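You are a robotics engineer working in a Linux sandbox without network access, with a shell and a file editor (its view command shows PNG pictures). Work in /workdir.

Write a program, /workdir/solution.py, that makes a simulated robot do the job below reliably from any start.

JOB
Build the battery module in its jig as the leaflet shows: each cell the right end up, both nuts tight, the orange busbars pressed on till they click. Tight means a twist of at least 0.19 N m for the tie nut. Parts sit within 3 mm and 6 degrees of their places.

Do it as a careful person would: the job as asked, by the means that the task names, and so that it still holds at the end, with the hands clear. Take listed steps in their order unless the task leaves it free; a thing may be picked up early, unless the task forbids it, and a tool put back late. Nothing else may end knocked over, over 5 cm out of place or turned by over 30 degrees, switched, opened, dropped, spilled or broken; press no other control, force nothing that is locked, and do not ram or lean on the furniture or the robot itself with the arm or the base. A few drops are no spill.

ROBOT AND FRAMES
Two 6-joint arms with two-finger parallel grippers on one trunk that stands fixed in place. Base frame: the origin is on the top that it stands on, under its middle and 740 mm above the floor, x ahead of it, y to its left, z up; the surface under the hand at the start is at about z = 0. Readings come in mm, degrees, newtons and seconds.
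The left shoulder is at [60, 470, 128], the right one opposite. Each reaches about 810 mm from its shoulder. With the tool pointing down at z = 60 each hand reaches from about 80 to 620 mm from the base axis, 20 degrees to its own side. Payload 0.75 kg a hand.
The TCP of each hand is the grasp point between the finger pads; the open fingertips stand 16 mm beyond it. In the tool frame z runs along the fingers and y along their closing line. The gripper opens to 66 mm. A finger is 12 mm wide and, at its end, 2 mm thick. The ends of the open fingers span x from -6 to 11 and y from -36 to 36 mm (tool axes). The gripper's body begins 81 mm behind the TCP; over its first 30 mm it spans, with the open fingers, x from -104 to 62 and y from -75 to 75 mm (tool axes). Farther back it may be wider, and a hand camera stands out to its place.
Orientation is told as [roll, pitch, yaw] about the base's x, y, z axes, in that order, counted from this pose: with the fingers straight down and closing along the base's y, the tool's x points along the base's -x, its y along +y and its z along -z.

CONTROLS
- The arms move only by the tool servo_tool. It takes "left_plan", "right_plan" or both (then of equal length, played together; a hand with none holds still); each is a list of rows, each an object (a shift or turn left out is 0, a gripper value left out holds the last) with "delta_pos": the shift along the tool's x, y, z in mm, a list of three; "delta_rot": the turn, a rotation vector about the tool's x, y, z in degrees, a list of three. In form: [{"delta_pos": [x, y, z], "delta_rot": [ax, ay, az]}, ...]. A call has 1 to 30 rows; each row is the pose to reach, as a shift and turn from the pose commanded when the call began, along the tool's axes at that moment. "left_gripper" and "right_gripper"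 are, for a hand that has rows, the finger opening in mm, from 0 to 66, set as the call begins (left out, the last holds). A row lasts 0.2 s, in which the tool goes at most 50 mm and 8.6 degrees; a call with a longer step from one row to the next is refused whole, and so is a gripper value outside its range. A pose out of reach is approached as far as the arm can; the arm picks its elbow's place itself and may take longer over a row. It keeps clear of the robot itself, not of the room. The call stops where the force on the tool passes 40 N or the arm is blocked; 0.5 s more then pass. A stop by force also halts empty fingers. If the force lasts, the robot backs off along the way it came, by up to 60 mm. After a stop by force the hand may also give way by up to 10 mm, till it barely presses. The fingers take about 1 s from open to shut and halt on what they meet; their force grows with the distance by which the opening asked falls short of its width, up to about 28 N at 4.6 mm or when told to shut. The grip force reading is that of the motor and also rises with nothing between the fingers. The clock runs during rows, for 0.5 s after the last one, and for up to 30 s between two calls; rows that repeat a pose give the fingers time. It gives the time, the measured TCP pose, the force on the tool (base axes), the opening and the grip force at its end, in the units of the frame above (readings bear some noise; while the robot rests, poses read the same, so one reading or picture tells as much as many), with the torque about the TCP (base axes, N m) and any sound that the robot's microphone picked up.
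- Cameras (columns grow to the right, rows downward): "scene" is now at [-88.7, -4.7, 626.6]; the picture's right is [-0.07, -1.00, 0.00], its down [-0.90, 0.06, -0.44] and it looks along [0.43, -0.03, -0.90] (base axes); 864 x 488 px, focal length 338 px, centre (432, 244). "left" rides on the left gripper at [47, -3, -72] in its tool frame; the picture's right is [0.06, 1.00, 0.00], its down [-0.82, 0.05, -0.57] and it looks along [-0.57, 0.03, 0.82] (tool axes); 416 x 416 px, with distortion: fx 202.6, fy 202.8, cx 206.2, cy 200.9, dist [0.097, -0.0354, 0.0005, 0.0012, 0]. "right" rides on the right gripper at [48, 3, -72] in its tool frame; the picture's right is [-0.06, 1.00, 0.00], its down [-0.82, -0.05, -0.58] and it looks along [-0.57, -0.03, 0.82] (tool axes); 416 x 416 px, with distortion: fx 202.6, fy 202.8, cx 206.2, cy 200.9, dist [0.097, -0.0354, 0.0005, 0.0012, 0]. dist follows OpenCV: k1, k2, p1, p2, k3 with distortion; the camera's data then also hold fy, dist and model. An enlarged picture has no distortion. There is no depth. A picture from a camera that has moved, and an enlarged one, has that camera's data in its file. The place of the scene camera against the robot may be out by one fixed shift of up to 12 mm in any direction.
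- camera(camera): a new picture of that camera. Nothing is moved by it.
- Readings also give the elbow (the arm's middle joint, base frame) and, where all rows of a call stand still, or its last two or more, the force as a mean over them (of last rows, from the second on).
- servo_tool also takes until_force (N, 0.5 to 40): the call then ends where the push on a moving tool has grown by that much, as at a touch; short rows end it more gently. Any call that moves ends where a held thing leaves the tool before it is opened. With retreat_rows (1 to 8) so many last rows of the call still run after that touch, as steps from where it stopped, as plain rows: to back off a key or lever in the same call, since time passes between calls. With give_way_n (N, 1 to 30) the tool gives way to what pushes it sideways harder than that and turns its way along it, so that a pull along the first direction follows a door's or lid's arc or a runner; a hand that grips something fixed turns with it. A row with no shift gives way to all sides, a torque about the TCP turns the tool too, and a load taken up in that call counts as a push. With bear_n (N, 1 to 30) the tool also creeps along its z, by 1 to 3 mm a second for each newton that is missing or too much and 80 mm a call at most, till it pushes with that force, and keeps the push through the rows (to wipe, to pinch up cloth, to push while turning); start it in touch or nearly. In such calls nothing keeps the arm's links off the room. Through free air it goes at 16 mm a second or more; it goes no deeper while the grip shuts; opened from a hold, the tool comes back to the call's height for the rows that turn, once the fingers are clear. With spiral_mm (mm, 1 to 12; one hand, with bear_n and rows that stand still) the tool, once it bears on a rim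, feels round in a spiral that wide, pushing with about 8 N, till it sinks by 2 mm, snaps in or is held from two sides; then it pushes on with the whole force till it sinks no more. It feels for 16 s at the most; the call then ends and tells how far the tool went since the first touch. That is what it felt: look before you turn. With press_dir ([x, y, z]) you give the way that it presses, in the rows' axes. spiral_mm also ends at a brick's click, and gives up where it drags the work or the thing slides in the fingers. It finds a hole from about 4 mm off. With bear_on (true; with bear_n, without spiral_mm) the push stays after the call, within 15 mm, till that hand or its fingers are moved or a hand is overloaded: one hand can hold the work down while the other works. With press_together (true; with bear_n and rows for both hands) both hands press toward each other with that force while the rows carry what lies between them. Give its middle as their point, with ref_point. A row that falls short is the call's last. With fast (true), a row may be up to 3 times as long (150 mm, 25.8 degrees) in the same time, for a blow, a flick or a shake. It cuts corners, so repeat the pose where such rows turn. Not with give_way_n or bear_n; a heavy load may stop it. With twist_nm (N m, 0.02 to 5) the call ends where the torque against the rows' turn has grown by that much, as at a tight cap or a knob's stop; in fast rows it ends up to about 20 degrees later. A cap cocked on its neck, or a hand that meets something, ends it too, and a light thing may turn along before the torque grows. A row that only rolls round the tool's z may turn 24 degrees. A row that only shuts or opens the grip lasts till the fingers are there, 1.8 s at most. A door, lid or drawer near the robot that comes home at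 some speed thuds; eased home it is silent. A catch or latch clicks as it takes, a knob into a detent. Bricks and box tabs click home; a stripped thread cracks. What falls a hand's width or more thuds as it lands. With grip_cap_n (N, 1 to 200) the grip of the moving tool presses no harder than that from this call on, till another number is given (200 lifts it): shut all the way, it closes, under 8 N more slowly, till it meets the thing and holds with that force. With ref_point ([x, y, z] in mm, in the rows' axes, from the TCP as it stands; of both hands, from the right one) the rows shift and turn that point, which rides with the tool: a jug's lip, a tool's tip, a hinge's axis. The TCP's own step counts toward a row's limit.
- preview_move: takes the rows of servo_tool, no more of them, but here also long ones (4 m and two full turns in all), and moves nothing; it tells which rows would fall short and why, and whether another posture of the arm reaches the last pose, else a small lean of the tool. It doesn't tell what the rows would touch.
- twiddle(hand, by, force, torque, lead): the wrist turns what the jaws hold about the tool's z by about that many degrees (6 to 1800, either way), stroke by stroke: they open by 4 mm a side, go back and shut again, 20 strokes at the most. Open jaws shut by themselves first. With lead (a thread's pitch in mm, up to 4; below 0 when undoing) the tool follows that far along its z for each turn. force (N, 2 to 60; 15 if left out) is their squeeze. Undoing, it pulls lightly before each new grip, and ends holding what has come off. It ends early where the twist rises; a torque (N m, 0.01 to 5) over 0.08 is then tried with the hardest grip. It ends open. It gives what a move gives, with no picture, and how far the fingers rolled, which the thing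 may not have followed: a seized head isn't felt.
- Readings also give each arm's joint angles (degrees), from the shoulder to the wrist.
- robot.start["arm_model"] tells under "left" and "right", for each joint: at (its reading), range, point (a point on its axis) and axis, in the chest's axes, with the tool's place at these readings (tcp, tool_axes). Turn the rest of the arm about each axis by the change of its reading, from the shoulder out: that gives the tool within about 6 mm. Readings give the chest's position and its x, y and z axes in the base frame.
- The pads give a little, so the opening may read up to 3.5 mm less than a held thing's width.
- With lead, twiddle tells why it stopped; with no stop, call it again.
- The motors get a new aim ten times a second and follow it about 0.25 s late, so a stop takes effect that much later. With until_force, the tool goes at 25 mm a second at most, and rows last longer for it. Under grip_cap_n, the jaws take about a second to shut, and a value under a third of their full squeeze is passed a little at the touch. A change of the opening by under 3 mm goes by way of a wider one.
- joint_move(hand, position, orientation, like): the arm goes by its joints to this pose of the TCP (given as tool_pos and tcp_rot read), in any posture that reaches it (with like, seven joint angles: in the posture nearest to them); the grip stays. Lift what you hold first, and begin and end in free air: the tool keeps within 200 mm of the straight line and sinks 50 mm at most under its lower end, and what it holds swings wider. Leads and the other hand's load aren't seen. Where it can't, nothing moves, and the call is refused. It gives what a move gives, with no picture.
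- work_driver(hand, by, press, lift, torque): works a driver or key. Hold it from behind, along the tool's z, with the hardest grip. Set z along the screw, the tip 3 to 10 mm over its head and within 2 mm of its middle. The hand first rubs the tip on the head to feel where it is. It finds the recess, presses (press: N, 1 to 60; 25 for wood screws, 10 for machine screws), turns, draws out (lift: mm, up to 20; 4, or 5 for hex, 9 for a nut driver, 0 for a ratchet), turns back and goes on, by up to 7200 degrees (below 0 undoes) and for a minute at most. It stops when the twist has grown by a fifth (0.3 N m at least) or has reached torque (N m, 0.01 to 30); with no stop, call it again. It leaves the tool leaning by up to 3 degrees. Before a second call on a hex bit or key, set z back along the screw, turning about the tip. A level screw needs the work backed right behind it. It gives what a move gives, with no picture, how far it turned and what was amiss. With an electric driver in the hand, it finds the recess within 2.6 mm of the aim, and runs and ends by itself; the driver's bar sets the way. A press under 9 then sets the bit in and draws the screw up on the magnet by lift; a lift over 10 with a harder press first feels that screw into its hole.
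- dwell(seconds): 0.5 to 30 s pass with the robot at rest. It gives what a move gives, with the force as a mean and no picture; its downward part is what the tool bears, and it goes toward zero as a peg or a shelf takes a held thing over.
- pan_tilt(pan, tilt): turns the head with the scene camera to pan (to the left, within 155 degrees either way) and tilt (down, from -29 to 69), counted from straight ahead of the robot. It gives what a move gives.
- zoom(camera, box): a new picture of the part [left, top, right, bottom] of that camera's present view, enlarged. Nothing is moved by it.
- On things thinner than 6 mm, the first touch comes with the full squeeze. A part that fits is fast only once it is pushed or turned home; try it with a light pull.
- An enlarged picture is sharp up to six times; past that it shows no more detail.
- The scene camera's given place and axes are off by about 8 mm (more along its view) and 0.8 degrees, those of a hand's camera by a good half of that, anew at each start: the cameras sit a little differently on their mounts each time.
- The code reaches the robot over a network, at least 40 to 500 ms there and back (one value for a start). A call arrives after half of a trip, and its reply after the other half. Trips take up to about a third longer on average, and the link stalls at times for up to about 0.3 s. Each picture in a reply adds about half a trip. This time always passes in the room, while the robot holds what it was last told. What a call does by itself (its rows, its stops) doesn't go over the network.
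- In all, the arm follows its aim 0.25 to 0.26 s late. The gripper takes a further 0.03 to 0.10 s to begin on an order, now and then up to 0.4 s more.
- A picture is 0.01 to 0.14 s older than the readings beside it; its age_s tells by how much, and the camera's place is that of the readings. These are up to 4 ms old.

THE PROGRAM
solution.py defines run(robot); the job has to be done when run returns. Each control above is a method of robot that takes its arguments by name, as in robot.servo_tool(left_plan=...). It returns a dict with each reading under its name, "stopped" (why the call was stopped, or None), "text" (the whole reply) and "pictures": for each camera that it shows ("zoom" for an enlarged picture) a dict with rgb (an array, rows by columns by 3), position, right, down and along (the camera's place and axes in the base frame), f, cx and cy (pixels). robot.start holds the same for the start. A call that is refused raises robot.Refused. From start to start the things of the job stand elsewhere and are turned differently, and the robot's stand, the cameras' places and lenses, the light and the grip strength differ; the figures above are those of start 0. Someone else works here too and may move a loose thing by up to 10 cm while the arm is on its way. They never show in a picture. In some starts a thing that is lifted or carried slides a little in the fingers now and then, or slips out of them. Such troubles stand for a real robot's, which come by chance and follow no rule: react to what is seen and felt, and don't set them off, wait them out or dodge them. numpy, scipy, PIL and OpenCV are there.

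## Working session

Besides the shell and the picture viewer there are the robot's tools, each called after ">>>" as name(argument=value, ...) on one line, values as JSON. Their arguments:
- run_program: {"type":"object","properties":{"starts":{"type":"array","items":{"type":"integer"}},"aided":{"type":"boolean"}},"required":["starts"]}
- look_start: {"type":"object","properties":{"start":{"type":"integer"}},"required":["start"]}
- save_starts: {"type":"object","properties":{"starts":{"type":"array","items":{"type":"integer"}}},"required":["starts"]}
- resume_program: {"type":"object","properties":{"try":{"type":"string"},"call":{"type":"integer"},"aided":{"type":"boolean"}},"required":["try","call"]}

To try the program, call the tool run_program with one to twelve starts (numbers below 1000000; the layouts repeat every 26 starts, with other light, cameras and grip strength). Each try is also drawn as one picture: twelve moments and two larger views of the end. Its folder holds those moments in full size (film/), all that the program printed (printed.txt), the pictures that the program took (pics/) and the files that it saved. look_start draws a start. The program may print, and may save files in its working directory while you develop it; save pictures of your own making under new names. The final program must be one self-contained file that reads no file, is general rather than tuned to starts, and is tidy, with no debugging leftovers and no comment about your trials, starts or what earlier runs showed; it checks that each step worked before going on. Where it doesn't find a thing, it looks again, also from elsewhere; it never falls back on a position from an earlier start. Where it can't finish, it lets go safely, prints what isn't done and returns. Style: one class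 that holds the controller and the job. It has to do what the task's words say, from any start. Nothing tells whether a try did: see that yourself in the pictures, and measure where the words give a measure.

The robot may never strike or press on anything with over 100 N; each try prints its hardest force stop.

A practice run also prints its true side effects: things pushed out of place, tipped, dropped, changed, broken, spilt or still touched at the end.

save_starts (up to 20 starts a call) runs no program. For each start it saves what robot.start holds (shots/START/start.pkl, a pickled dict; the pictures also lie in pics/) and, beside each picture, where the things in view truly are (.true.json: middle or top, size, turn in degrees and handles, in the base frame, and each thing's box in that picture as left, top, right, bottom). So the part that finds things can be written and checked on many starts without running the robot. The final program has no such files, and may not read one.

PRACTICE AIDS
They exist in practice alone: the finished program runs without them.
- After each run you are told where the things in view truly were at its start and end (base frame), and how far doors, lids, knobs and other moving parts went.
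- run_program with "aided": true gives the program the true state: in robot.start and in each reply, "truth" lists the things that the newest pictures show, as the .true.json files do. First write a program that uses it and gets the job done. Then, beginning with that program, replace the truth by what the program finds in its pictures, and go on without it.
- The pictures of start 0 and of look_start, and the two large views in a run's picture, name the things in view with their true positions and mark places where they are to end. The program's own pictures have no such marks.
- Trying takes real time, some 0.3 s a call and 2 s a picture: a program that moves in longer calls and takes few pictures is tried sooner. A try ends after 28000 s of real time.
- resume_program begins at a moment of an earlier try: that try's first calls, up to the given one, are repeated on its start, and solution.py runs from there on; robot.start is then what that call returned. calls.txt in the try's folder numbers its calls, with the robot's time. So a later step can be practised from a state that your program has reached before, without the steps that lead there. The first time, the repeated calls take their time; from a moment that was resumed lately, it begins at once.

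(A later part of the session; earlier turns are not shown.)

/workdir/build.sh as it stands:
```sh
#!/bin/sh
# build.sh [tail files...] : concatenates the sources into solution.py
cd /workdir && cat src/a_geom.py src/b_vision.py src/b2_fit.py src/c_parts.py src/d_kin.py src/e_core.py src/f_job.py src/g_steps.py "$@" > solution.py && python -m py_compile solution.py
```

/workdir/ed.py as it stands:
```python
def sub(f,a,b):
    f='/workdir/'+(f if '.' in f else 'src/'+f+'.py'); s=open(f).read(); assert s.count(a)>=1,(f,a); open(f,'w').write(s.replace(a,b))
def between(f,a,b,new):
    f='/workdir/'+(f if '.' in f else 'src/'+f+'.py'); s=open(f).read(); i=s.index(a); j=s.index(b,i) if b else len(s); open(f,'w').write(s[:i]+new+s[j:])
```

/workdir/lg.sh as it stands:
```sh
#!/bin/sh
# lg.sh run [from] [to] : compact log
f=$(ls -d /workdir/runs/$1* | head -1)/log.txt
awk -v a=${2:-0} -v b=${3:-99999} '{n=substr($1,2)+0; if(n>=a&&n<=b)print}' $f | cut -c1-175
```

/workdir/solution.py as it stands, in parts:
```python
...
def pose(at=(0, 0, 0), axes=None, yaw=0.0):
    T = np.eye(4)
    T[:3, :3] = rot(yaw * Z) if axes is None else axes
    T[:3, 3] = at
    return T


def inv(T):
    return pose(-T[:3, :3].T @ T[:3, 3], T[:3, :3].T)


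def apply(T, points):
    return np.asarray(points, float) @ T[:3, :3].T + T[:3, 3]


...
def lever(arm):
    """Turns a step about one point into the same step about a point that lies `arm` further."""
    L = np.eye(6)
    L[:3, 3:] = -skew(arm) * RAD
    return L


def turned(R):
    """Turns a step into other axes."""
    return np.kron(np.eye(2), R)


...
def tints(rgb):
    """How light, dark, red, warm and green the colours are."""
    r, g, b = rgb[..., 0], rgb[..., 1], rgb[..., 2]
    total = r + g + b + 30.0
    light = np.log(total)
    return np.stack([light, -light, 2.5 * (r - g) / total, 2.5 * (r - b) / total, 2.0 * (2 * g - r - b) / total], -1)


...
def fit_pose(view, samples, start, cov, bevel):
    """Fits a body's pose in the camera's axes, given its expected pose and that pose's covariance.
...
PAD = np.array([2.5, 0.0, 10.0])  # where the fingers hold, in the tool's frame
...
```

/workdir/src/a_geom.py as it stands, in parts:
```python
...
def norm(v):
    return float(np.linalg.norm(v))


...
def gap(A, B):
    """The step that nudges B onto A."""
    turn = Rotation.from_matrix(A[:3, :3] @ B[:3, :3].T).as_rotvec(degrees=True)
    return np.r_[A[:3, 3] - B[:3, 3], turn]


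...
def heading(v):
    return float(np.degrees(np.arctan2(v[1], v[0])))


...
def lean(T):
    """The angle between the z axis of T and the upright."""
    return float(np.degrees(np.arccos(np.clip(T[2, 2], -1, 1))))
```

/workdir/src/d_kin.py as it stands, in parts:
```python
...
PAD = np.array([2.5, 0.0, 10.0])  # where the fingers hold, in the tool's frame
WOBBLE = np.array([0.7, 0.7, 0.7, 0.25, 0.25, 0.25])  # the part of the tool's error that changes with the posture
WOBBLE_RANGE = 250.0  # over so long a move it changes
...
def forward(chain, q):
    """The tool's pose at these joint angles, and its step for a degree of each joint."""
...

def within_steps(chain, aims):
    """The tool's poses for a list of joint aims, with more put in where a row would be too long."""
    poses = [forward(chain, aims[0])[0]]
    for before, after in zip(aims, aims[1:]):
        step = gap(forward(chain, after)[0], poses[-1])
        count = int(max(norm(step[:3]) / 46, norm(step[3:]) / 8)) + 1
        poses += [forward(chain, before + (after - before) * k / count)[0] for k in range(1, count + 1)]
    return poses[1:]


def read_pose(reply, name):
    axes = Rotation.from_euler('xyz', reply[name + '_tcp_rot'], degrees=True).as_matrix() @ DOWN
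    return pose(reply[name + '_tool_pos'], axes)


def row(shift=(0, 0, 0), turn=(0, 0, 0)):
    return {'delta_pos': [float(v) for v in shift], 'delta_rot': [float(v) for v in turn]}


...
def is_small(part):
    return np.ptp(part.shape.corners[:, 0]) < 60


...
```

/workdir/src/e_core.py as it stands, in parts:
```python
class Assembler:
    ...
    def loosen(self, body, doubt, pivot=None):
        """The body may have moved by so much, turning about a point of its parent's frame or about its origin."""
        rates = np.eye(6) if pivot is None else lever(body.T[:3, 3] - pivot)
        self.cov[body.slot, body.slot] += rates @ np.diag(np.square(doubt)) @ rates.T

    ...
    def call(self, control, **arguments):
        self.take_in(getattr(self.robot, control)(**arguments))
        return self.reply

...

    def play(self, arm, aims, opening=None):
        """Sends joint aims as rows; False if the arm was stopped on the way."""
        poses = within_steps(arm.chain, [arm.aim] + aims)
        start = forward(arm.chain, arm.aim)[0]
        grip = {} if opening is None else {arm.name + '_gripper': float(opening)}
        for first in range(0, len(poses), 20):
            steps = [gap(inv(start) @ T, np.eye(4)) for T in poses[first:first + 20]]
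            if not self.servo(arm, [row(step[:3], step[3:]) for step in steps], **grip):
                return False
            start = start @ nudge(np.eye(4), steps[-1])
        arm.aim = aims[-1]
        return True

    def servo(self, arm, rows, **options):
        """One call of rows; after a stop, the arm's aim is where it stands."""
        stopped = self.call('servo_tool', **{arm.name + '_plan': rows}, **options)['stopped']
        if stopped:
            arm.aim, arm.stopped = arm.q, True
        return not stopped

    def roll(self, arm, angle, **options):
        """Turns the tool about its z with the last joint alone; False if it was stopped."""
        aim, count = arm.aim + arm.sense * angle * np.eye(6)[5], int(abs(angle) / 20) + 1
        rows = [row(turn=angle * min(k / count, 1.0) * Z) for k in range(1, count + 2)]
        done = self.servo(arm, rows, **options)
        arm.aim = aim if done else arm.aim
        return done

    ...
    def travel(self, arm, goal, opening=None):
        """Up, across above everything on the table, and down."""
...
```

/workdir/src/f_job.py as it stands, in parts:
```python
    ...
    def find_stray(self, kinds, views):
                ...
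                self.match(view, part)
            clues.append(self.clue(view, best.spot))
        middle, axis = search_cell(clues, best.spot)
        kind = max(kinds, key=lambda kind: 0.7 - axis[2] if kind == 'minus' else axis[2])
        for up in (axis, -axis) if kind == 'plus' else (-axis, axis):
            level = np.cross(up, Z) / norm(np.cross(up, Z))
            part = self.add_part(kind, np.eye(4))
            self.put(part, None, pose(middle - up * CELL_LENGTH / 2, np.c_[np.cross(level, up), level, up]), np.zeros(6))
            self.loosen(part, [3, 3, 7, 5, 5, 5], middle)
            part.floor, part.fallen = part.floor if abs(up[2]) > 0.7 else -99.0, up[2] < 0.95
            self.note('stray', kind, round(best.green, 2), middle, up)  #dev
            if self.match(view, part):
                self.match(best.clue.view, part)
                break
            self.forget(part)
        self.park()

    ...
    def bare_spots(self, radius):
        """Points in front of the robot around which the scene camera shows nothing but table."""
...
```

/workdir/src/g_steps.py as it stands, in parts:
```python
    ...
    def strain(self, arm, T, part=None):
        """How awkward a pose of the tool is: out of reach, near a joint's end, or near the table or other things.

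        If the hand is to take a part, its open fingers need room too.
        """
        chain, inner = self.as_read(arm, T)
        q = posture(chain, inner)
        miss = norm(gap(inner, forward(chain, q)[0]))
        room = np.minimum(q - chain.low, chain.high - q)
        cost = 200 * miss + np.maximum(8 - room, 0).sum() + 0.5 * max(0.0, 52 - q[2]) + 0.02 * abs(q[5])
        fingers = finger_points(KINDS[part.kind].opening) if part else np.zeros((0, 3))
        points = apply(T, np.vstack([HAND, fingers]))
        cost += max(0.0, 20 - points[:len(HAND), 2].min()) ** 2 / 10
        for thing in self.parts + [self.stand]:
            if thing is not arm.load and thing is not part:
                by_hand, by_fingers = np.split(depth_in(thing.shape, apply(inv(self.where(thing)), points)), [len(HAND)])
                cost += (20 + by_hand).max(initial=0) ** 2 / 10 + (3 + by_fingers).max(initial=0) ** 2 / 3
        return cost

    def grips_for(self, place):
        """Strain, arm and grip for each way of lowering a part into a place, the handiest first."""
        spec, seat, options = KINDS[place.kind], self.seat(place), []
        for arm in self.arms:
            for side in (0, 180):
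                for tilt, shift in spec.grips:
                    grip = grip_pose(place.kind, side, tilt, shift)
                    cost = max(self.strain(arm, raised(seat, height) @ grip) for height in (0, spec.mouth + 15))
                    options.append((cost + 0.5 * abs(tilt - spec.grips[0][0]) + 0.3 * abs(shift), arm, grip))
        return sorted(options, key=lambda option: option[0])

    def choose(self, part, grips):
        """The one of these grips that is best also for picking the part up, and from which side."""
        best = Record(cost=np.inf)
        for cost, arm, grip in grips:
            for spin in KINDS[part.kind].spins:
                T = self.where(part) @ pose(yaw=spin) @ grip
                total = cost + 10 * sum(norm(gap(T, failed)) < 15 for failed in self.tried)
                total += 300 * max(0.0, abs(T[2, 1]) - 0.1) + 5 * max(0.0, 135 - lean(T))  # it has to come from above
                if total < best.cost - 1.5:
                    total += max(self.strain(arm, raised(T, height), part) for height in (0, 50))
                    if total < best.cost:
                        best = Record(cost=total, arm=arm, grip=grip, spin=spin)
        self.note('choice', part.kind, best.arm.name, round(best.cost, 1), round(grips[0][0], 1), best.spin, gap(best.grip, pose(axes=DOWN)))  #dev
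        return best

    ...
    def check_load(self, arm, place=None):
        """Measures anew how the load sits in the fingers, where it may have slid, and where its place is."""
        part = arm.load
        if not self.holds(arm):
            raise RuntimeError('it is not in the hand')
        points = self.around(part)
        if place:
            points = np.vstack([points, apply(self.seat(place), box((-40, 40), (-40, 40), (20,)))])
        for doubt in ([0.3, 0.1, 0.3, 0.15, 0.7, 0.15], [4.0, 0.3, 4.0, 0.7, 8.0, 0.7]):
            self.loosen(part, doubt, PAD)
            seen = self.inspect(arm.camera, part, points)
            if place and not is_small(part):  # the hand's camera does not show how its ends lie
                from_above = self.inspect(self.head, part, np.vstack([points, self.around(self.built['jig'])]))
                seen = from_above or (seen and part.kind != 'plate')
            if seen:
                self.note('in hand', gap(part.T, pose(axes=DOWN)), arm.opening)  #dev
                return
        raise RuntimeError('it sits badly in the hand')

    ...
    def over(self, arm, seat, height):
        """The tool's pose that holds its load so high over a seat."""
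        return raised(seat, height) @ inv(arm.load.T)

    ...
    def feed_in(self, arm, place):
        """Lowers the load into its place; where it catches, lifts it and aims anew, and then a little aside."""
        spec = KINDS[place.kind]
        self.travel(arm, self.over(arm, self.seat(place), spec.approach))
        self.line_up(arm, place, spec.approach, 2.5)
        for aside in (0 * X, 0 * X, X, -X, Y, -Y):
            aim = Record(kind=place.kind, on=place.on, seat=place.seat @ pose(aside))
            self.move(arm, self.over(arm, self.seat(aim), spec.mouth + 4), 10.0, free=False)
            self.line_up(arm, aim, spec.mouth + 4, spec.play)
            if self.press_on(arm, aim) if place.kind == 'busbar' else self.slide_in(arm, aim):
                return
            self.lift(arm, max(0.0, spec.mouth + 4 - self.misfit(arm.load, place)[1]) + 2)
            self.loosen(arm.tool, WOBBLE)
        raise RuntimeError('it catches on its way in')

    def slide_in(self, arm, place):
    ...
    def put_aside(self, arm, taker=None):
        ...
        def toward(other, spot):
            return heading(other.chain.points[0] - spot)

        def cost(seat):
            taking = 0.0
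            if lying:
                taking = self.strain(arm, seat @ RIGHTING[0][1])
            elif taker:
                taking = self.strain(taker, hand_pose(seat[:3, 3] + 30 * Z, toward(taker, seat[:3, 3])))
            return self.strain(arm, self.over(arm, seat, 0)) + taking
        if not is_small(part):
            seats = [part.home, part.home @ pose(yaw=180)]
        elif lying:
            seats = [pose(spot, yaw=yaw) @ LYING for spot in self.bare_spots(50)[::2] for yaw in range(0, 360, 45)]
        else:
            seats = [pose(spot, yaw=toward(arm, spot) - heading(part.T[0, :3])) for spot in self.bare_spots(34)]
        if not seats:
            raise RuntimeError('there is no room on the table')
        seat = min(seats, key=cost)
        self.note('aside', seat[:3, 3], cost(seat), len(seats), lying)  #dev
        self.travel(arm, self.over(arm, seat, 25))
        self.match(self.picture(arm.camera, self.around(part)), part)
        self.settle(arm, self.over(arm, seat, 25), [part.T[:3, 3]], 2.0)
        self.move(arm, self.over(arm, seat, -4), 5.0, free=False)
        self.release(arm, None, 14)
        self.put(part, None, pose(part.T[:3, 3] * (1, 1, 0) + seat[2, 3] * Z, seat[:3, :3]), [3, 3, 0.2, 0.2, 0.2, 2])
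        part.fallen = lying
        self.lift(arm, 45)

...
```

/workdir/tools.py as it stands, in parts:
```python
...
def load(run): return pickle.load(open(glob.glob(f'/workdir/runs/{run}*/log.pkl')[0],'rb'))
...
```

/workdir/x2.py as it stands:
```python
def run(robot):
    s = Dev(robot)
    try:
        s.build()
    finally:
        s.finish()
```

```bash
cd /workdir; cat st.py; python st.py 046 | cut -c1-200 | head -70
```

```text
# st.py run : per step, number of descents and the verified pose
import sys,glob,re
for f in sorted(glob.glob(f'runs/{sys.argv[1]}*/log.txt')):
    out=[]; tries=0; kind=''; first=None; notes=''
    for l in open(f):
        if '** choice' in l: kind=l.split()[3]; first=None
        m=re.search(r'\*\* (lowered|pressed) (\S+)',l)
        if m:
            first=first or m.group(2); tries+=m.group(2)==first
        if 'MISHAP' in l: notes+='!'
        if 'verified' in l: v=l.split()[-2:]
        if 'CHECKPOINT' in l:
            out.append(f"{kind[:2]}{tries}{notes}" + (f"({v[0]},{v[1]})" if kind in('plate','lower','upper') or float(v[0])>2.5 or (float(v[1])>2.5 and kind!='nut') else '')); tries=0; notes=''
    print(f.split('/')[1],' '.join(out), kind+str(tries)+notes if notes else '')
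046_start105 lo1(0.6,0.4) mi1!(3.3,-1.4) mi1 mi1 mi1 mi1(3.3,-0.6) mi1 pl1(2.9,1.2) pl1 pl1! pl1 pl1(2.9,2.4) pl1 pl1(2.5,-0.0) up1(0.6,2.1) nu1 nu1 bu1 bu1 bu1 
046_start106 lo1(0.4,0.2) mi1 mi1 mi1 mi1! mi1 mi1 pl1 pl1 pl1 pl1 pl1 pl1! pl1(1.7,-0.9) up1(0.3,0.6) nu1 nu1 bu1 bu1 bu1 
046_start108 lo1(1.1,0.6) mi1 mi1! mi1(2.8,1.3) mi1 mi1 mi1 pl1!! pl1 pl1 pl1 pl1 pl1 pl1(2.3,1.0) up1(0.7,0.1) nu1 nu1 bu1 bu1 bu1 
046_start109 lo1(0.6,0.6) mi1 mi1 mi1(4.1,2.8) mi1! mi1(3.7,0.2) minus0!!!!!!
046_start110 lo1(0.7,0.6) mi1 mi1 mi1 mi1 mi1 mi1! pl1 pl1! pl1 pl1 pl1 pl1 pl1(1.0,-0.5) up1(2.1,2.7) nu1 nu1 bu1 bu1 bu1 
046_start111 lo1(0.7,0.2) mi1 mi1 mi1 mi1 mi1! mi1! pl1 pl1! pl1 pl1 pl1(3.1,2.4) pl1 pl1(0.3,0.8) up1(0.6,0.8) nu1 nu2 bu1 bu1 bu1 
046_start113 lo1(0.8,0.3) mi1 mi1! mi1 mi1 mi1 mi1 pl1 pl1! pl1 pl1 pl1 plus0!!!!!!
046_start114 lo1(0.8,-0.2) mi1 mi1 mi1 mi1 mi1! mi1 pl1 pl1 pl1 pl1 pl1! pl1 pl1(2.0,0.2) up1(1.6,0.6) nu1 nu1 bu1 bu1 bu1 
046_start116 lo1(0.4,1.8) mi1(3.1,-0.8) mi1! mi1(3.9,2.4) mi1 mi1 minus0!!!!!!!!!!!!
046_start78 lo2(1.3,0.9) mi1 mi1 mi6!! mi1 mi1 mi1 pl2!(5.3,3.5) pl1 pl1(3.2,1.4) pl1 pl1(2.9,1.3) pl1 pl1(3.0,1.3) up1(1.0,0.7) nu1 nu1 bu1 bu1 bu1 
```

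```bash
cd /workdir; python - <<'E'
import pickle,numpy as np,glob,sys
sys.path.insert(0,'/workdir')
import solution
np.set_printoptions(precision=0,suppress=True,linewidth=170)
for f in sorted(glob.glob('/workdir/runs/046*/dev.pkl')):
    d=pickle.load(open(f,'rb'))
    last=-9
    for m in d['moves']:
        if abs(m['goal'][3])>60 or m['goal'][4]<20:
            if m['n']>last+8: print(f[-20:-8],m['n'],m['arm'],m['load'],'start',m['start'],'goal',m['goal'],'q',m['q'])
            last=m['n']
E
./lg.sh 046_start78 120 260 | grep -v "sees" | cut -c1-150 | grep -E "\*\*" | head -70
```

```text
046_start105 379 left plus start [  7. -14. 105.  -1.  93.   6.] goal [79. 51. 53.  1. 17. -3.] q [79. 52. 52.  1. 17. -3.]
046_start106 257 left minus start [  7. -13. 104.  -1.  94.   7.] goal [  61.    7.  156. -170.   62.  172.] q [  61.    7.  156. -170.   62.  172.]
046_start108 311 left plus start [  7. -13. 105.   0.  95.   4.] goal [ 82.  32. 100. -11. -23.   7.] q [76. 18. 97. -8.  1.  5.]
046_start111 293 left minus start [  7. -14. 105.  -1.  90.   6.] goal [ 81.   6. 132.  -4. -19.   2.] q [ 81.   6. 132.  -3. -19.   1.]
046_start111 483 left None start [  55.    2.  129.   -7.   23. -133.] goal [  55.    6.  130.   -9.   19. -130.] q [  55.    6.  130.   -9.   19. -130.]
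046_start111 492 left plus start [  7. -14. 105.  -1.  90.   6.] goal [  36.    6.  147. -170.   42.  172.] q [  37.    6.  147. -169.   42.  172.]
046_start113 150 left minus start [  6. -13. 104.   3.  92.   9.] goal [84. 48. 58. 12. 15. -7.] q [84. 49. 57. 13. 15. -8.]
046_start114 410 left plus start [  7. -14. 105.  -2.  91.   8.] goal [  85.  -12.  158. -172.   25.  172.] q [  85.  -13.  158. -172.   24.  172.]
046_start116 277 left minus start [  6. -13. 104.   2.  94.   6.] goal [ 80.  17. 128.  -3. -36.   3.] q [ 75.  11. 130.  -2. -27.   3.]
/046_start78 399 left plus start [  7. -14. 105.  -1.  93.   6.] goal [  83.    2.  152. -172.   44.  172.] q [  83.    2.  152. -172.   44.  172.]
[120] ** gripped 19.8 33.1 [-0.36 -0.44 -1.23 -0.04 -0.14  0.28]
[122] ** in hand [23.82 -0.18 63.14  0.23 20.69  0.25] 19.8
[124] ** in hand [24.23 -0.22 63.1   0.24 20.98  0.19] 19.8
[126] ** in hand [24.2  -0.21 63.01  0.22 20.81  0.2 ] 19.8
[132] ** in hand [25.19 -0.35 62.54  0.32 21.82  0.13] 19.8
[132] ** lowered 10 [-1.2   0.02  6.03 -0.09  1.1   0.03]
[134] ** in hand [25.46 -0.46 62.47  0.41 22.12  0.08] 19.8
[134] ** lowered -3 [-0.36  0.39  0.43 -0.1   0.08  0.04]
[137] ** verified True minus [-0.96  0.79  0.87  0.39  0.8   0.01] 1.2 0.9
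[137] ** choice minus left 2.4 0.4 220 [ 1.08 -0.   69.25 -0.   -8.   -0.  ]
[145] ** gripped 19.8 32.8 [ 1.16  0.31 -1.94  0.06 -0.08 -0.07]
[147] ** in hand [ 9.19  1.54 66.55 -1.65  7.62 -0.1 ] 19.8
[150] ** DROP 3 7
[150] ** MISHAP a minus-up cell dropped on purpose
[170] ** stray minus 0.69 [245.76 227.19  38.05] [ 0.1  -0.05 -0.99]
[170] ** truth [246.0, 226.0, 39.0] -87.0 180
[170] ** stray minus 0.69 [245.76 227.19  38.05] [-0.1   0.05  0.99]
[170] ** truth [246.0, 226.0, 39.0] -87.0 180
[171] ** choice minus left 2.6 0.4 80 [ 1.08 -0.   69.25 -0.   -8.   -0.  ]
[183] ** gripped 20.0 32.9 [ 0.45 -0.21  0.69  0.02 -0.12 -0.07]
[185] ** in hand [16.85 -0.61 66.84  0.45 13.29  0.11] 20.0
[188] ** in hand [16.62 -0.67 66.85  0.51 13.07  0.23] 20.0
[190] ** in hand [16.4  -0.75 66.72  0.61 12.73  0.34] 20.0
[194] ** in hand [18.33 -1.07 66.22  0.79 15.16 -0.63] 20.0
[194] ** lowered 10 [ 3.22  1.41 15.49  0.23  1.62  0.86]
[197] ** in hand [19.43 -1.06 65.73  0.77 16.15 -0.87] 20.0
[207] ** in hand [20.2  -1.24 65.52  0.9  17.   -1.19] 20.0
[207] ** lowered 10 [ 1.43  1.34 16.14  0.11  0.25  0.32]
[210] ** in hand [20.2  -1.34 65.67  1.   17.15 -1.35] 20.0
[214] ** in hand [21.56 -1.33 65.13  0.99 18.61 -1.59] 20.0
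[214] ** lowered 10 [ 1.14  0.3  15.93  0.02  0.78  0.06]
[217] ** in hand [22.15 -1.39 64.96  1.01 19.3  -1.61] 20.0
[220] ** in hand [22.6  -1.43 64.96  1.02 20.06 -1.65] 20.0
[220] ** lowered 10 [ 3.01  1.32 15.94  0.21 -0.    0.21]
[223] ** in hand [24.49 -1.44 64.2   0.99 21.92 -1.9 ] 20.0
[227] ** in hand [26.5  -1.18 62.96  0.77 23.61 -1.6 ] 20.0
[227] ** lowered 10 [ 0.86  0.61 16.46  0.27  0.95  0.03]
[230] ** in hand [27.3  -0.86 62.44  0.54 24.22 -1.28] 20.0
[230] ** MISHAP a minus-up cell it has turned too far in the hand
[233] ** aside [ 136. -162.    0.] 0.0030715200259763768 124 False
[251] ** choice minus right 0.9 0.4 0 [ -1.08   0.    69.25  12.56  -0.   179.56]
```

```bash
cd /workdir; ./lg.sh 046_start78 183 210 | cut -c1-150; ls runs/046_start78/v | awk '$1>"0183" && $1<"0212"' | tr '\n' ' '; cat mont.py
```

```text
[183] ** gripped 20.0 32.9 [ 0.45 -0.21  0.69  0.02 -0.12 -0.07]
[184] l move (contact) to [250.4 227.7 116.6] err=[ 0.74 -0.6  -0.03 -0.11  0.16 -0.25] F=[-0.4, 0.2, -6.8] g=20.0 
[185]    l sees minus26 ok n=88 share=0.81 surp=4.0 step=[-3.66 -4.99  0.69 -3.91  3.49 -0.28]
[185]    l sees plus19 ok n=30 share=1.00 surp=1.4 step=[ 0.62  0.09  0.03 -0.07 -0.28 -0.02]
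[185]    l sees plus21 ok n=34 share=1.00 surp=1.3 step=[-0.29  0.02 -0.64 -0.09  0.12  0.03]
[185] ** in hand [16.85 -0.61 66.84  0.45 13.29  0.11] 20.0
[187] l move to [256.1 -27.1 167.5] err=[ 0.42  1.73  2.48 -0.22 -0.32  0.07] F=[4.5, -12.2, 2.5] g=20.0 
[188]    l sees minus26 ok n=93 share=0.93 surp=0.4 step=[-0.06 -0.24  0.04 -0.22  0.05 -0.12]
[188]    l sees jig12 ok n=67 share=1.00 surp=0.4 step=[ 0.38 -0.06  0.24 -0.03 -0.07  0.01]
[188]    l sees lower14 ok n=169 share=0.96 surp=0.5 step=[ 0.14 -0.09 -0.13  0.01 -0.   -0.02]
[188] ** in hand [16.62 -0.67 66.85  0.51 13.07  0.23] 20.0
[189] l move (contact) to [256.6 -28.8 102.8] err=[ 0.71 -0.32 -2.14  0.07 -0.02 -0.06] F=[1.3, -2.1, 3.1] g=20.0 
[190]    l sees minus26 ok n=93 share=0.75 surp=1.0 step=[-0.09 -0.15  0.22 -0.36  0.1  -0.12]
[190]    l sees jig12 ok n=52 share=1.00 surp=0.6 step=[-0.    0.18 -0.07  0.02 -0.02  0.11]
[190]    l sees lower14 ok n=156 share=0.82 surp=0.9 step=[ 0.11 -0.02  0.06 -0.07  0.03 -0.08]
[190]    l sees minus25 ok n=49 share=1.00 surp=1.1 step=[ 0.05 -0.19 -0.31 -0.16  0.02 -0.05]
[190] ** in hand [16.4  -0.75 66.72  0.61 12.73  0.34] 20.0
[191] l move to [257.  -29.2 104.8] err=[ 1.18 -0.58  0.07 -0.14 -0.35 -0.34] F=[-0.4, 3.2, -4.3] g=20.0 
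[192] l move to [255.6 -28.2 104.8] err=[-0.22  0.43  0.07  0.07  0.14 -0.14] F=[-0.4, 2.2, -1.6] g=20.0 
[193] l move (contact) to [256.8 -32.8  98.2] err=[ 0.94 -4.23  5.46 -0.84 -0.53 -0.15] F=[2.7, -5.6, 14.3] g=20.0 
[194]    l sees minus26 ok n=79 share=0.72 surp=3.9 step=[-0.41  1.89  0.05  2.49  0.36  0.98]
[194]    l sees jig12 ok n=52 share=1.00 surp=0.5 step=[-0.17  0.05  0.   -0.02  0.03  0.  ]
[194]    l sees lower14 ok n=163 share=0.82 surp=0.9 step=[ 0.02  0.01  0.1  -0.06 -0.02 -0.1 ]
[194]    l sees minus25 ok n=49 share=1.00 surp=1.0 step=[-0.04 -0.21 -0.25 -0.15 -0.01 -0.02]
[194] ** in hand [18.33 -1.07 66.22  0.79 15.16 -0.63] 20.0
[194] ** lowered 10 [ 3.22  1.41 15.49  0.23  1.62  0.86]
[195] l move (contact) to [257.3 -32.  104.3] err=[ 0.36  0.84 -2.4   0.19 -0.2  -0.08] F=[-0.6, 0.0, -6.0] g=20.0 
[196] l move (contact) to [256.8 -27.9 102.6] err=[ 0.98 -0.22 -2.16  0.3  -0.03  0.14] F=[4.8, -12.9, -0.9] g=20.0 
[197]    l sees minus26 ok n=91 share=0.74 surp=1.4 step=[0.04 1.22 0.22 0.99 0.02 0.25]
[197]    l sees jig12 ok n=52 share=1.00 surp=0.5 step=[-0.08  0.08  0.16  0.09  0.01  0.06]
[197]    l sees lower14 ok n=149 share=0.85 surp=1.1 step=[ 0.1  -0.11 -0.02 -0.08  0.05 -0.14]
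[197]    l sees minus25 ok n=47 share=1.00 surp=0.7 step=[ 0.01 -0.22 -0.14 -0.08 -0.01 -0.01]
[197] ** in hand [19.43 -1.06 65.73  0.77 16.15 -0.87] 20.0
[198] l move to [256.8 -28.1 103. ] err=[ 1.03 -0.44 -1.55  0.36 -0.12 -0.03] F=[4.9, -11.6, -1.2] g=20.0 
[199] l move to [256.3 -27.9 103.3] err=[ 0.53 -0.24 -1.25  0.16 -0.11  0.07] F=[5.7, -12.1, 0.1] g=20.0 
[200] l move to [256.1 -27.6 102.8] err=[ 0.33  0.06 -1.75  0.06 -0.11  0.07] F=[5.2, -11.3, -0.8] g=20.0 
[201] l move to [255.6 -28.7 106. ] err=[-0.17 -1.04  1.35 -0.13  0.09  0.11] F=[1.6, -5.1, -2.9] g=20.0 
[202] l move to [256.  -29.2 106.4] err=[ 0.23 -1.54  1.75 -0.34  0.01  0.14] F=[1.2, -3.7, -1.0] g=20.0 
[203] l move to [255.3 -27.4 103. ] err=[-0.47  0.26 -1.55  0.06 -0.11 -0.23] F=[2.0, -4.1, -1.8] g=20.0 
[204] l move to [255.1 -27.5 103.6] err=[-0.66  0.16 -1.05 -0.03  0.18 -0.11] F=[-1.6, 5.5, -3.3] g=20.0 
[205] l move to [256.2 -28.8 106.9] err=[ 0.44 -1.14  2.25 -0.34  0.01 -0.06] F=[-2.4, 5.7, -3.4] g=20.0 
[206] l move (contact) to [256.9 -29.1  98.8] err=[ 1.11 -1.49  6.23 -0.65 -0.28  0.06] F=[-0.2, 1.6, 11.0] g=20.0 
[207]    l sees minus26 ok n=78 share=0.77 surp=1.6 step=[-0.21  0.79 -0.03  0.87  0.21  0.31]
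[207]    l sees jig12 ok n=52 share=1.00 surp=0.8 step=[-0.07  0.05  0.08  0.02 -0.    0.13]
[207]    l sees lower14 ok n=153 share=0.79 surp=0.8 step=[ 0.06 -0.01  0.08 -0.07 -0.   -0.07]
[207]    l sees minus25 ok n=47 share=1.00 surp=0.9 step=[-0.02 -0.24 -0.07 -0.17  0.02 -0.03]
[207] ** in hand [20.2  -1.24 65.52  0.9  17.   -1.19] 20.0
[207] ** lowered 10 [ 1.43  1.34 16.14  0.11  0.25  0.32]
[208] l move (contact) to [257.1 -28.4 103.4] err=[ 0.15  0.74 -3.25  0.09 -0.1  -0.2 ] F=[0.0, 0.0, -5.4] g=20.0 
[209] l move (contact) to [257.1 -28.4 102.6] err=[ 1.27  0.08 -2.03  0.14 -0.2   0.14] F=[5.8, -11.5, -0.7] g=20.0 
[210]    l sees minus26 ok n=92 share=0.69 surp=1.0 step=[-0.09 -0.08 -0.17  0.16  0.15  0.15]
[210]    l sees jig12 ok n=54 share=1.00 surp=0.6 step=[ 0.35  0.18  0.02  0.1  -0.06  0.08]
[210]    l sees lower14 ok n=148 share=0.78 surp=1.0 step=[ 0.09 -0.17  0.08 -0.08  0.05 -0.09]
[210]    l sees minus25 ok n=44 share=1.00 surp=0.7 step=[ 0.01 -0.15 -0.12 -0.13  0.02 -0.03]
[210] ** in hand [20.2  -1.34 65.67  1.   17.15 -1.35] 20.0
0185.jpg 0188.jpg 0190.jpg 0194.jpg 0197.jpg 0207.jpg 0210.jpg import sys,cv2,numpy as np,glob
# usage: mont.py cols scale files...
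cols=int(sys.argv[1]); sc=float(sys.argv[2]); fs=sys.argv[3:]
ims=[]
for f in fs:
    im=cv2.imread(f); im=cv2.resize(im,None,fx=sc,fy=sc,interpolation=cv2.INTER_AREA if sc<1 else cv2.INTER_CUBIC)
    cv2.putText(im,f.split('/')[-1][:-4],(3,13),0,0.45,(0,255,255),1); ims.append(im)
h=max(i.shape[0] for i in ims); w=max(i.shape[1] for i in ims)
rows=(len(ims)+cols-1)//cols
m=np.zeros((rows*h,cols*w,3),np.uint8)
for k,i in enumerate(ims): m[k//cols*h:k//cols*h+i.shape[0],k%cols*w:k%cols*w+i.shape[1]]=i
cv2.imwrite('/workdir/pics/m.png',m)
```

```bash
cd /workdir; python mont.py 3 0.85 runs/046_start78/v/0185.jpg runs/046_start78/v/0190.jpg runs/046_start78/v/0207.jpg
```

```text
(no output)
```

View /workdir/pics/m.png

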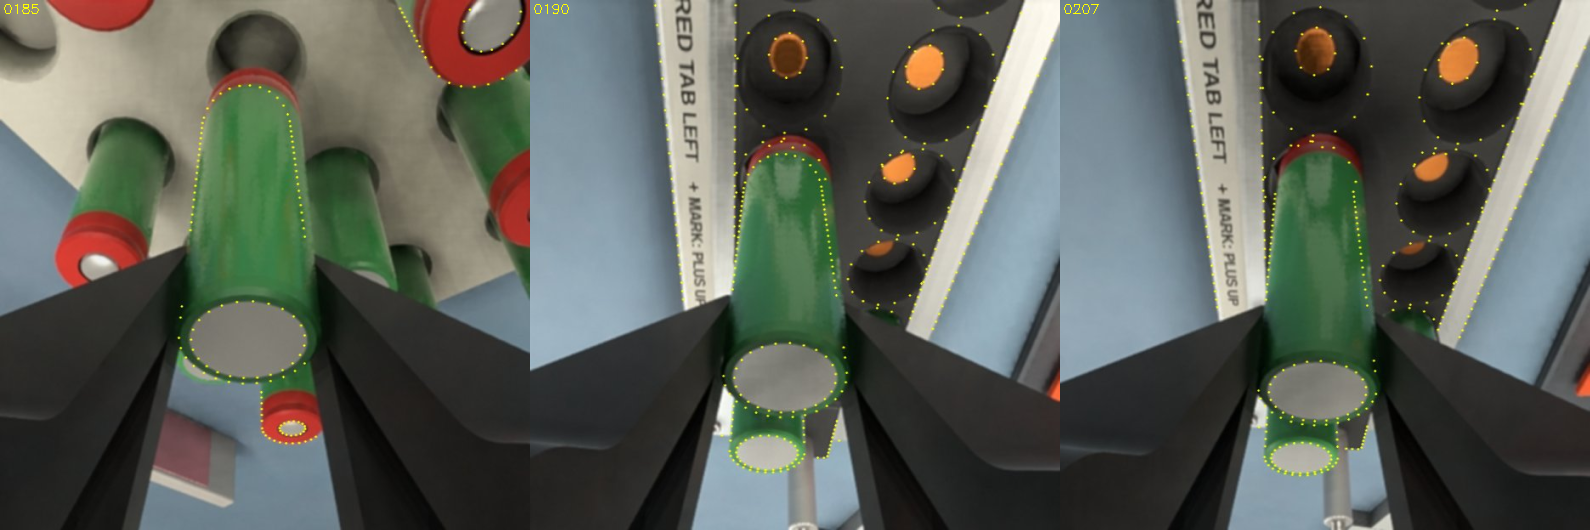

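```bash
cd /workdir; cat > t43.py <<'E'
import pickle,numpy as np,glob,sys,cv2
from solution import *
np.set_printoptions(precision=2,suppress=True,linewidth=170)
def view_of(c):
    rgb=cv2.imdecode(c['im'],1)[:,:,::-1].astype(np.float32)
    return Record(rgb=rgb,tints=tints(rgb),size=np.array(rgb.shape[1::-1]),f=c['f'],centre=c['centre'])
d=pickle.load(open('runs/046_start78/dev.pkl','rb'))
mount=pose((47,-3,-72),np.array([[0.06,1,0],[-0.82,0.05,-0.57],[-0.57,0.03,0.82]]).T)
for c in d['views']:
    if c['n'] in (185,188,190,194,197,207,210):
        m=c['matches'][0]; v=view_of(c); T=m['T']
        R=mount[:3,:3].T; pad=apply(inv(mount),PAD)
        L=lever(T[:3,3]-pad)@turned(R)
        cov=L@np.diag(np.square([4.0,0.3,4.0,0.7,8.0,0.7]))@L.T+np.diag(np.square([.15]*3+[.1]*3))
        f=fit_pose(v,m['samples'],T,cov,0.15)
        print(c['n'],m['kind'],round(m['share'],2),'->',round(f.share,2),turned(R.T)@f.step,round(f.surprise,1))
# shares of held cells
import collections
sh=collections.defaultdict(list)
for f in sorted(glob.glob('runs/04[156]*/dev.pkl')):
    d=pickle.load(open(f,'rb'))
    for c in d['views']:
        for m in c['matches']:
            if m['parent']=='tool' and m['found'] and c['cam']!='scene': sh[m['kind']].append(m['share'])
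for k,v in sh.items(): print(k,len(v),np.percentile(v,[0.5,2,5,10,25,50]))
E
python t43.py
```

```text
185 minus 0.81 -> 0.92 [ 4.34  1.42 -3.08 -1.18  2.24  0.41] 2.1
188 minus 0.92 -> 0.98 [ 4.75  0.94 -2.73 -0.91  2.95  0.14] 1.6
190 minus 0.75 -> 0.85 [ 5.03  1.35 -3.04 -1.18  2.93  0.36] 2.1
194 minus 0.72 -> 0.78 [ 8.06  1.   -4.83 -0.75  5.13  0.25] 1.9
197 minus 0.74 -> 0.82 [ 5.61  1.56 -2.96 -1.29  3.91  0.32] 2.3
207 minus 0.77 -> 0.85 [ 6.56  1.11 -4.14 -0.91  4.06  0.32] 1.9
210 minus 0.69 -> 0.77 [ 5.52  1.34 -3.89 -1.14  3.03  0.45] 2.1
fingers 96 [0.86 0.94 0.96 0.97 0.99 1.  ]
lower 147 [0.68 0.69 0.7  0.72 0.73 0.74]
minus 834 [0.66 0.74 0.79 0.84 0.9  0.95]
plus 592 [0.74 0.82 0.88 0.94 0.97 1.  ]
plate 74 [0.54 0.56 0.6  0.63 0.68 0.74]
upper 126 [0.65 0.67 0.69 0.74 0.78 0.81]
nut 220 [0.83 0.86 0.89 0.93 0.94 0.97]
busbar 129 [0.51 0.61 0.93 0.97 0.99 1.  ]
```

```bash
cd /workdir; cp -r src old/src_046; python - <<'E'
from ed import *
between('d_kin','def within_steps','def read_pose','''def within_steps(chain, aims):
    """The joint aims that follow the first, with more put in where a row would be too long."""
    filled = []
    for before, after in zip(aims, aims[1:]):
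        step = gap(forward(chain, after)[0], forward(chain, before)[0])
        count = int(max(norm(step[:3]) / 46, norm(step[3:]) / 8)) + 1
        filled += [before + (after - before) * k / count for k in range(1, count + 1)]
    return filled


''')
between('e_core','    def play(','    def roll(','''    def play(self, arm, aims, opening=None):
        """Sends joint aims as rows; False if the arm was stopped on the way."""
        aims = within_steps(arm.chain, [arm.aim] + aims)
        grip = {} if opening is None else {arm.name + '_gripper': float(opening)}
        for first in range(0, len(aims), 20):
            inward, some = inv(forward(arm.chain, arm.aim)[0]), aims[first:first + 20]
            steps = [gap(inward @ forward(arm.chain, aim)[0], np.eye(4)) for aim in some]
            if not self.servo(arm, [row(step[:3], step[3:]) for step in steps], **grip):
                return False
            arm.aim = some[-1]
        return True

    def servo(self, arm, rows, **options):
        """One call of rows; after a stop, the arm's aim is where it stands."""
        reply = self.call('servo_tool', **{arm.name + '_plan': rows}, **options)
        stopped = reply['stopped'] or 'out of reach' in reply['text']
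        if stopped:
            arm.aim, arm.stopped = arm.q, True
        return not stopped

''')
sub('g_steps','''        cost = 200 * miss + np.maximum(8 - room, 0).sum() + 0.5 * max(0.0, 52 - q[2]) + 0.02 * abs(q[5])
''','''        cost = 200 * miss + np.maximum(8 - room, 0).sum() + 0.02 * abs(q[5])
        cost += 0.5 * max(0.0, 52 - q[2]) + 3 * max(0.0, 20 - q[4])  # neither elbow nor wrist should be straight
''')
sub('g_steps','''                total = cost + 10 * sum(norm(gap(T, failed)) < 15 for failed in self.tried)
                total += 300''','''                total = cost + self.distrust(T)
                total += 300''')
sub('g_steps','''    def grips_for(self''','''    def distrust(self, T):
        """A strain that grows each time that a pose of the tool is tried in the same step."""
        return 10 * sum(norm(gap(T, earlier)) < 15 for earlier in self.tried)

    def grips_for(self''')
sub('g_steps','''            return self.strain(arm, self.over(arm, seat, 0)) + taking
''','''            return self.strain(arm, self.over(arm, seat, 0)) + self.distrust(self.over(arm, seat, 0)) + taking
''')
sub('g_steps','''            seats = [pose(spot, yaw=toward(arm, spot) - heading(part.T[0, :3])) for spot in self.bare_spots(34)]
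''','''            seats = [pose(spot, yaw=toward(arm, spot) - heading(part.T[0, :3]) + turn)
                     for spot in self.bare_spots(34) for turn in ((0, -70, 70) if lean(part.grip) < 140 else (0,))]
''')
sub('g_steps','''        self.travel(arm, self.over(arm, seat, 25))
''','''        self.tried.append(self.over(arm, seat, 0))
        self.travel(arm, self.over(arm, seat, 25))
''')
sub('f_job','self.loosen(part, [3, 3, 7, 5, 5, 5], middle)','self.loosen(part, [3, 3, 7, 8, 8, 6], middle)')
sub('g_steps','''        for doubt in ([0.3, 0.1, 0.3, 0.15, 0.7, 0.15], [4.0, 0.3, 4.0, 0.7, 8.0, 0.7]):''','''        for doubt in (CREEP, SLIDE):''')
sub('g_steps','''seat=place.seat @ pose(aside))''','''seat=place.seat @ pose(2 * spec.play * aside))''')
sub('g_steps','''            self.loosen(arm.tool, WOBBLE)
        raise''','''            self.loosen(arm.tool, WOBBLE)
            self.loosen(arm.load, SLIDE if is_small(arm.load) else CREEP, PAD)
        raise''')
sub('d_kin','''WOBBLE = np''','''CREEP, SLIDE = [0.3, 0.1, 0.3, 0.15, 0.7, 0.15], [4.0, 0.3, 4.0, 0.7, 8.0, 0.7]  # how a load may move in the fingers
WOBBLE = np''')
E
./build.sh devtail.py x2.py; grep -n "lean(arm.load.grip)\|lean(part.grip)" src/*.py
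```

```text
src/g_steps.py:240:        part, lying = arm.load, lean(arm.load.grip) < 98
src/g_steps.py:258:                     for spot in self.bare_spots(34) for turn in ((0, -70, 70) if lean(part.grip) < 140 else (0,))]
```

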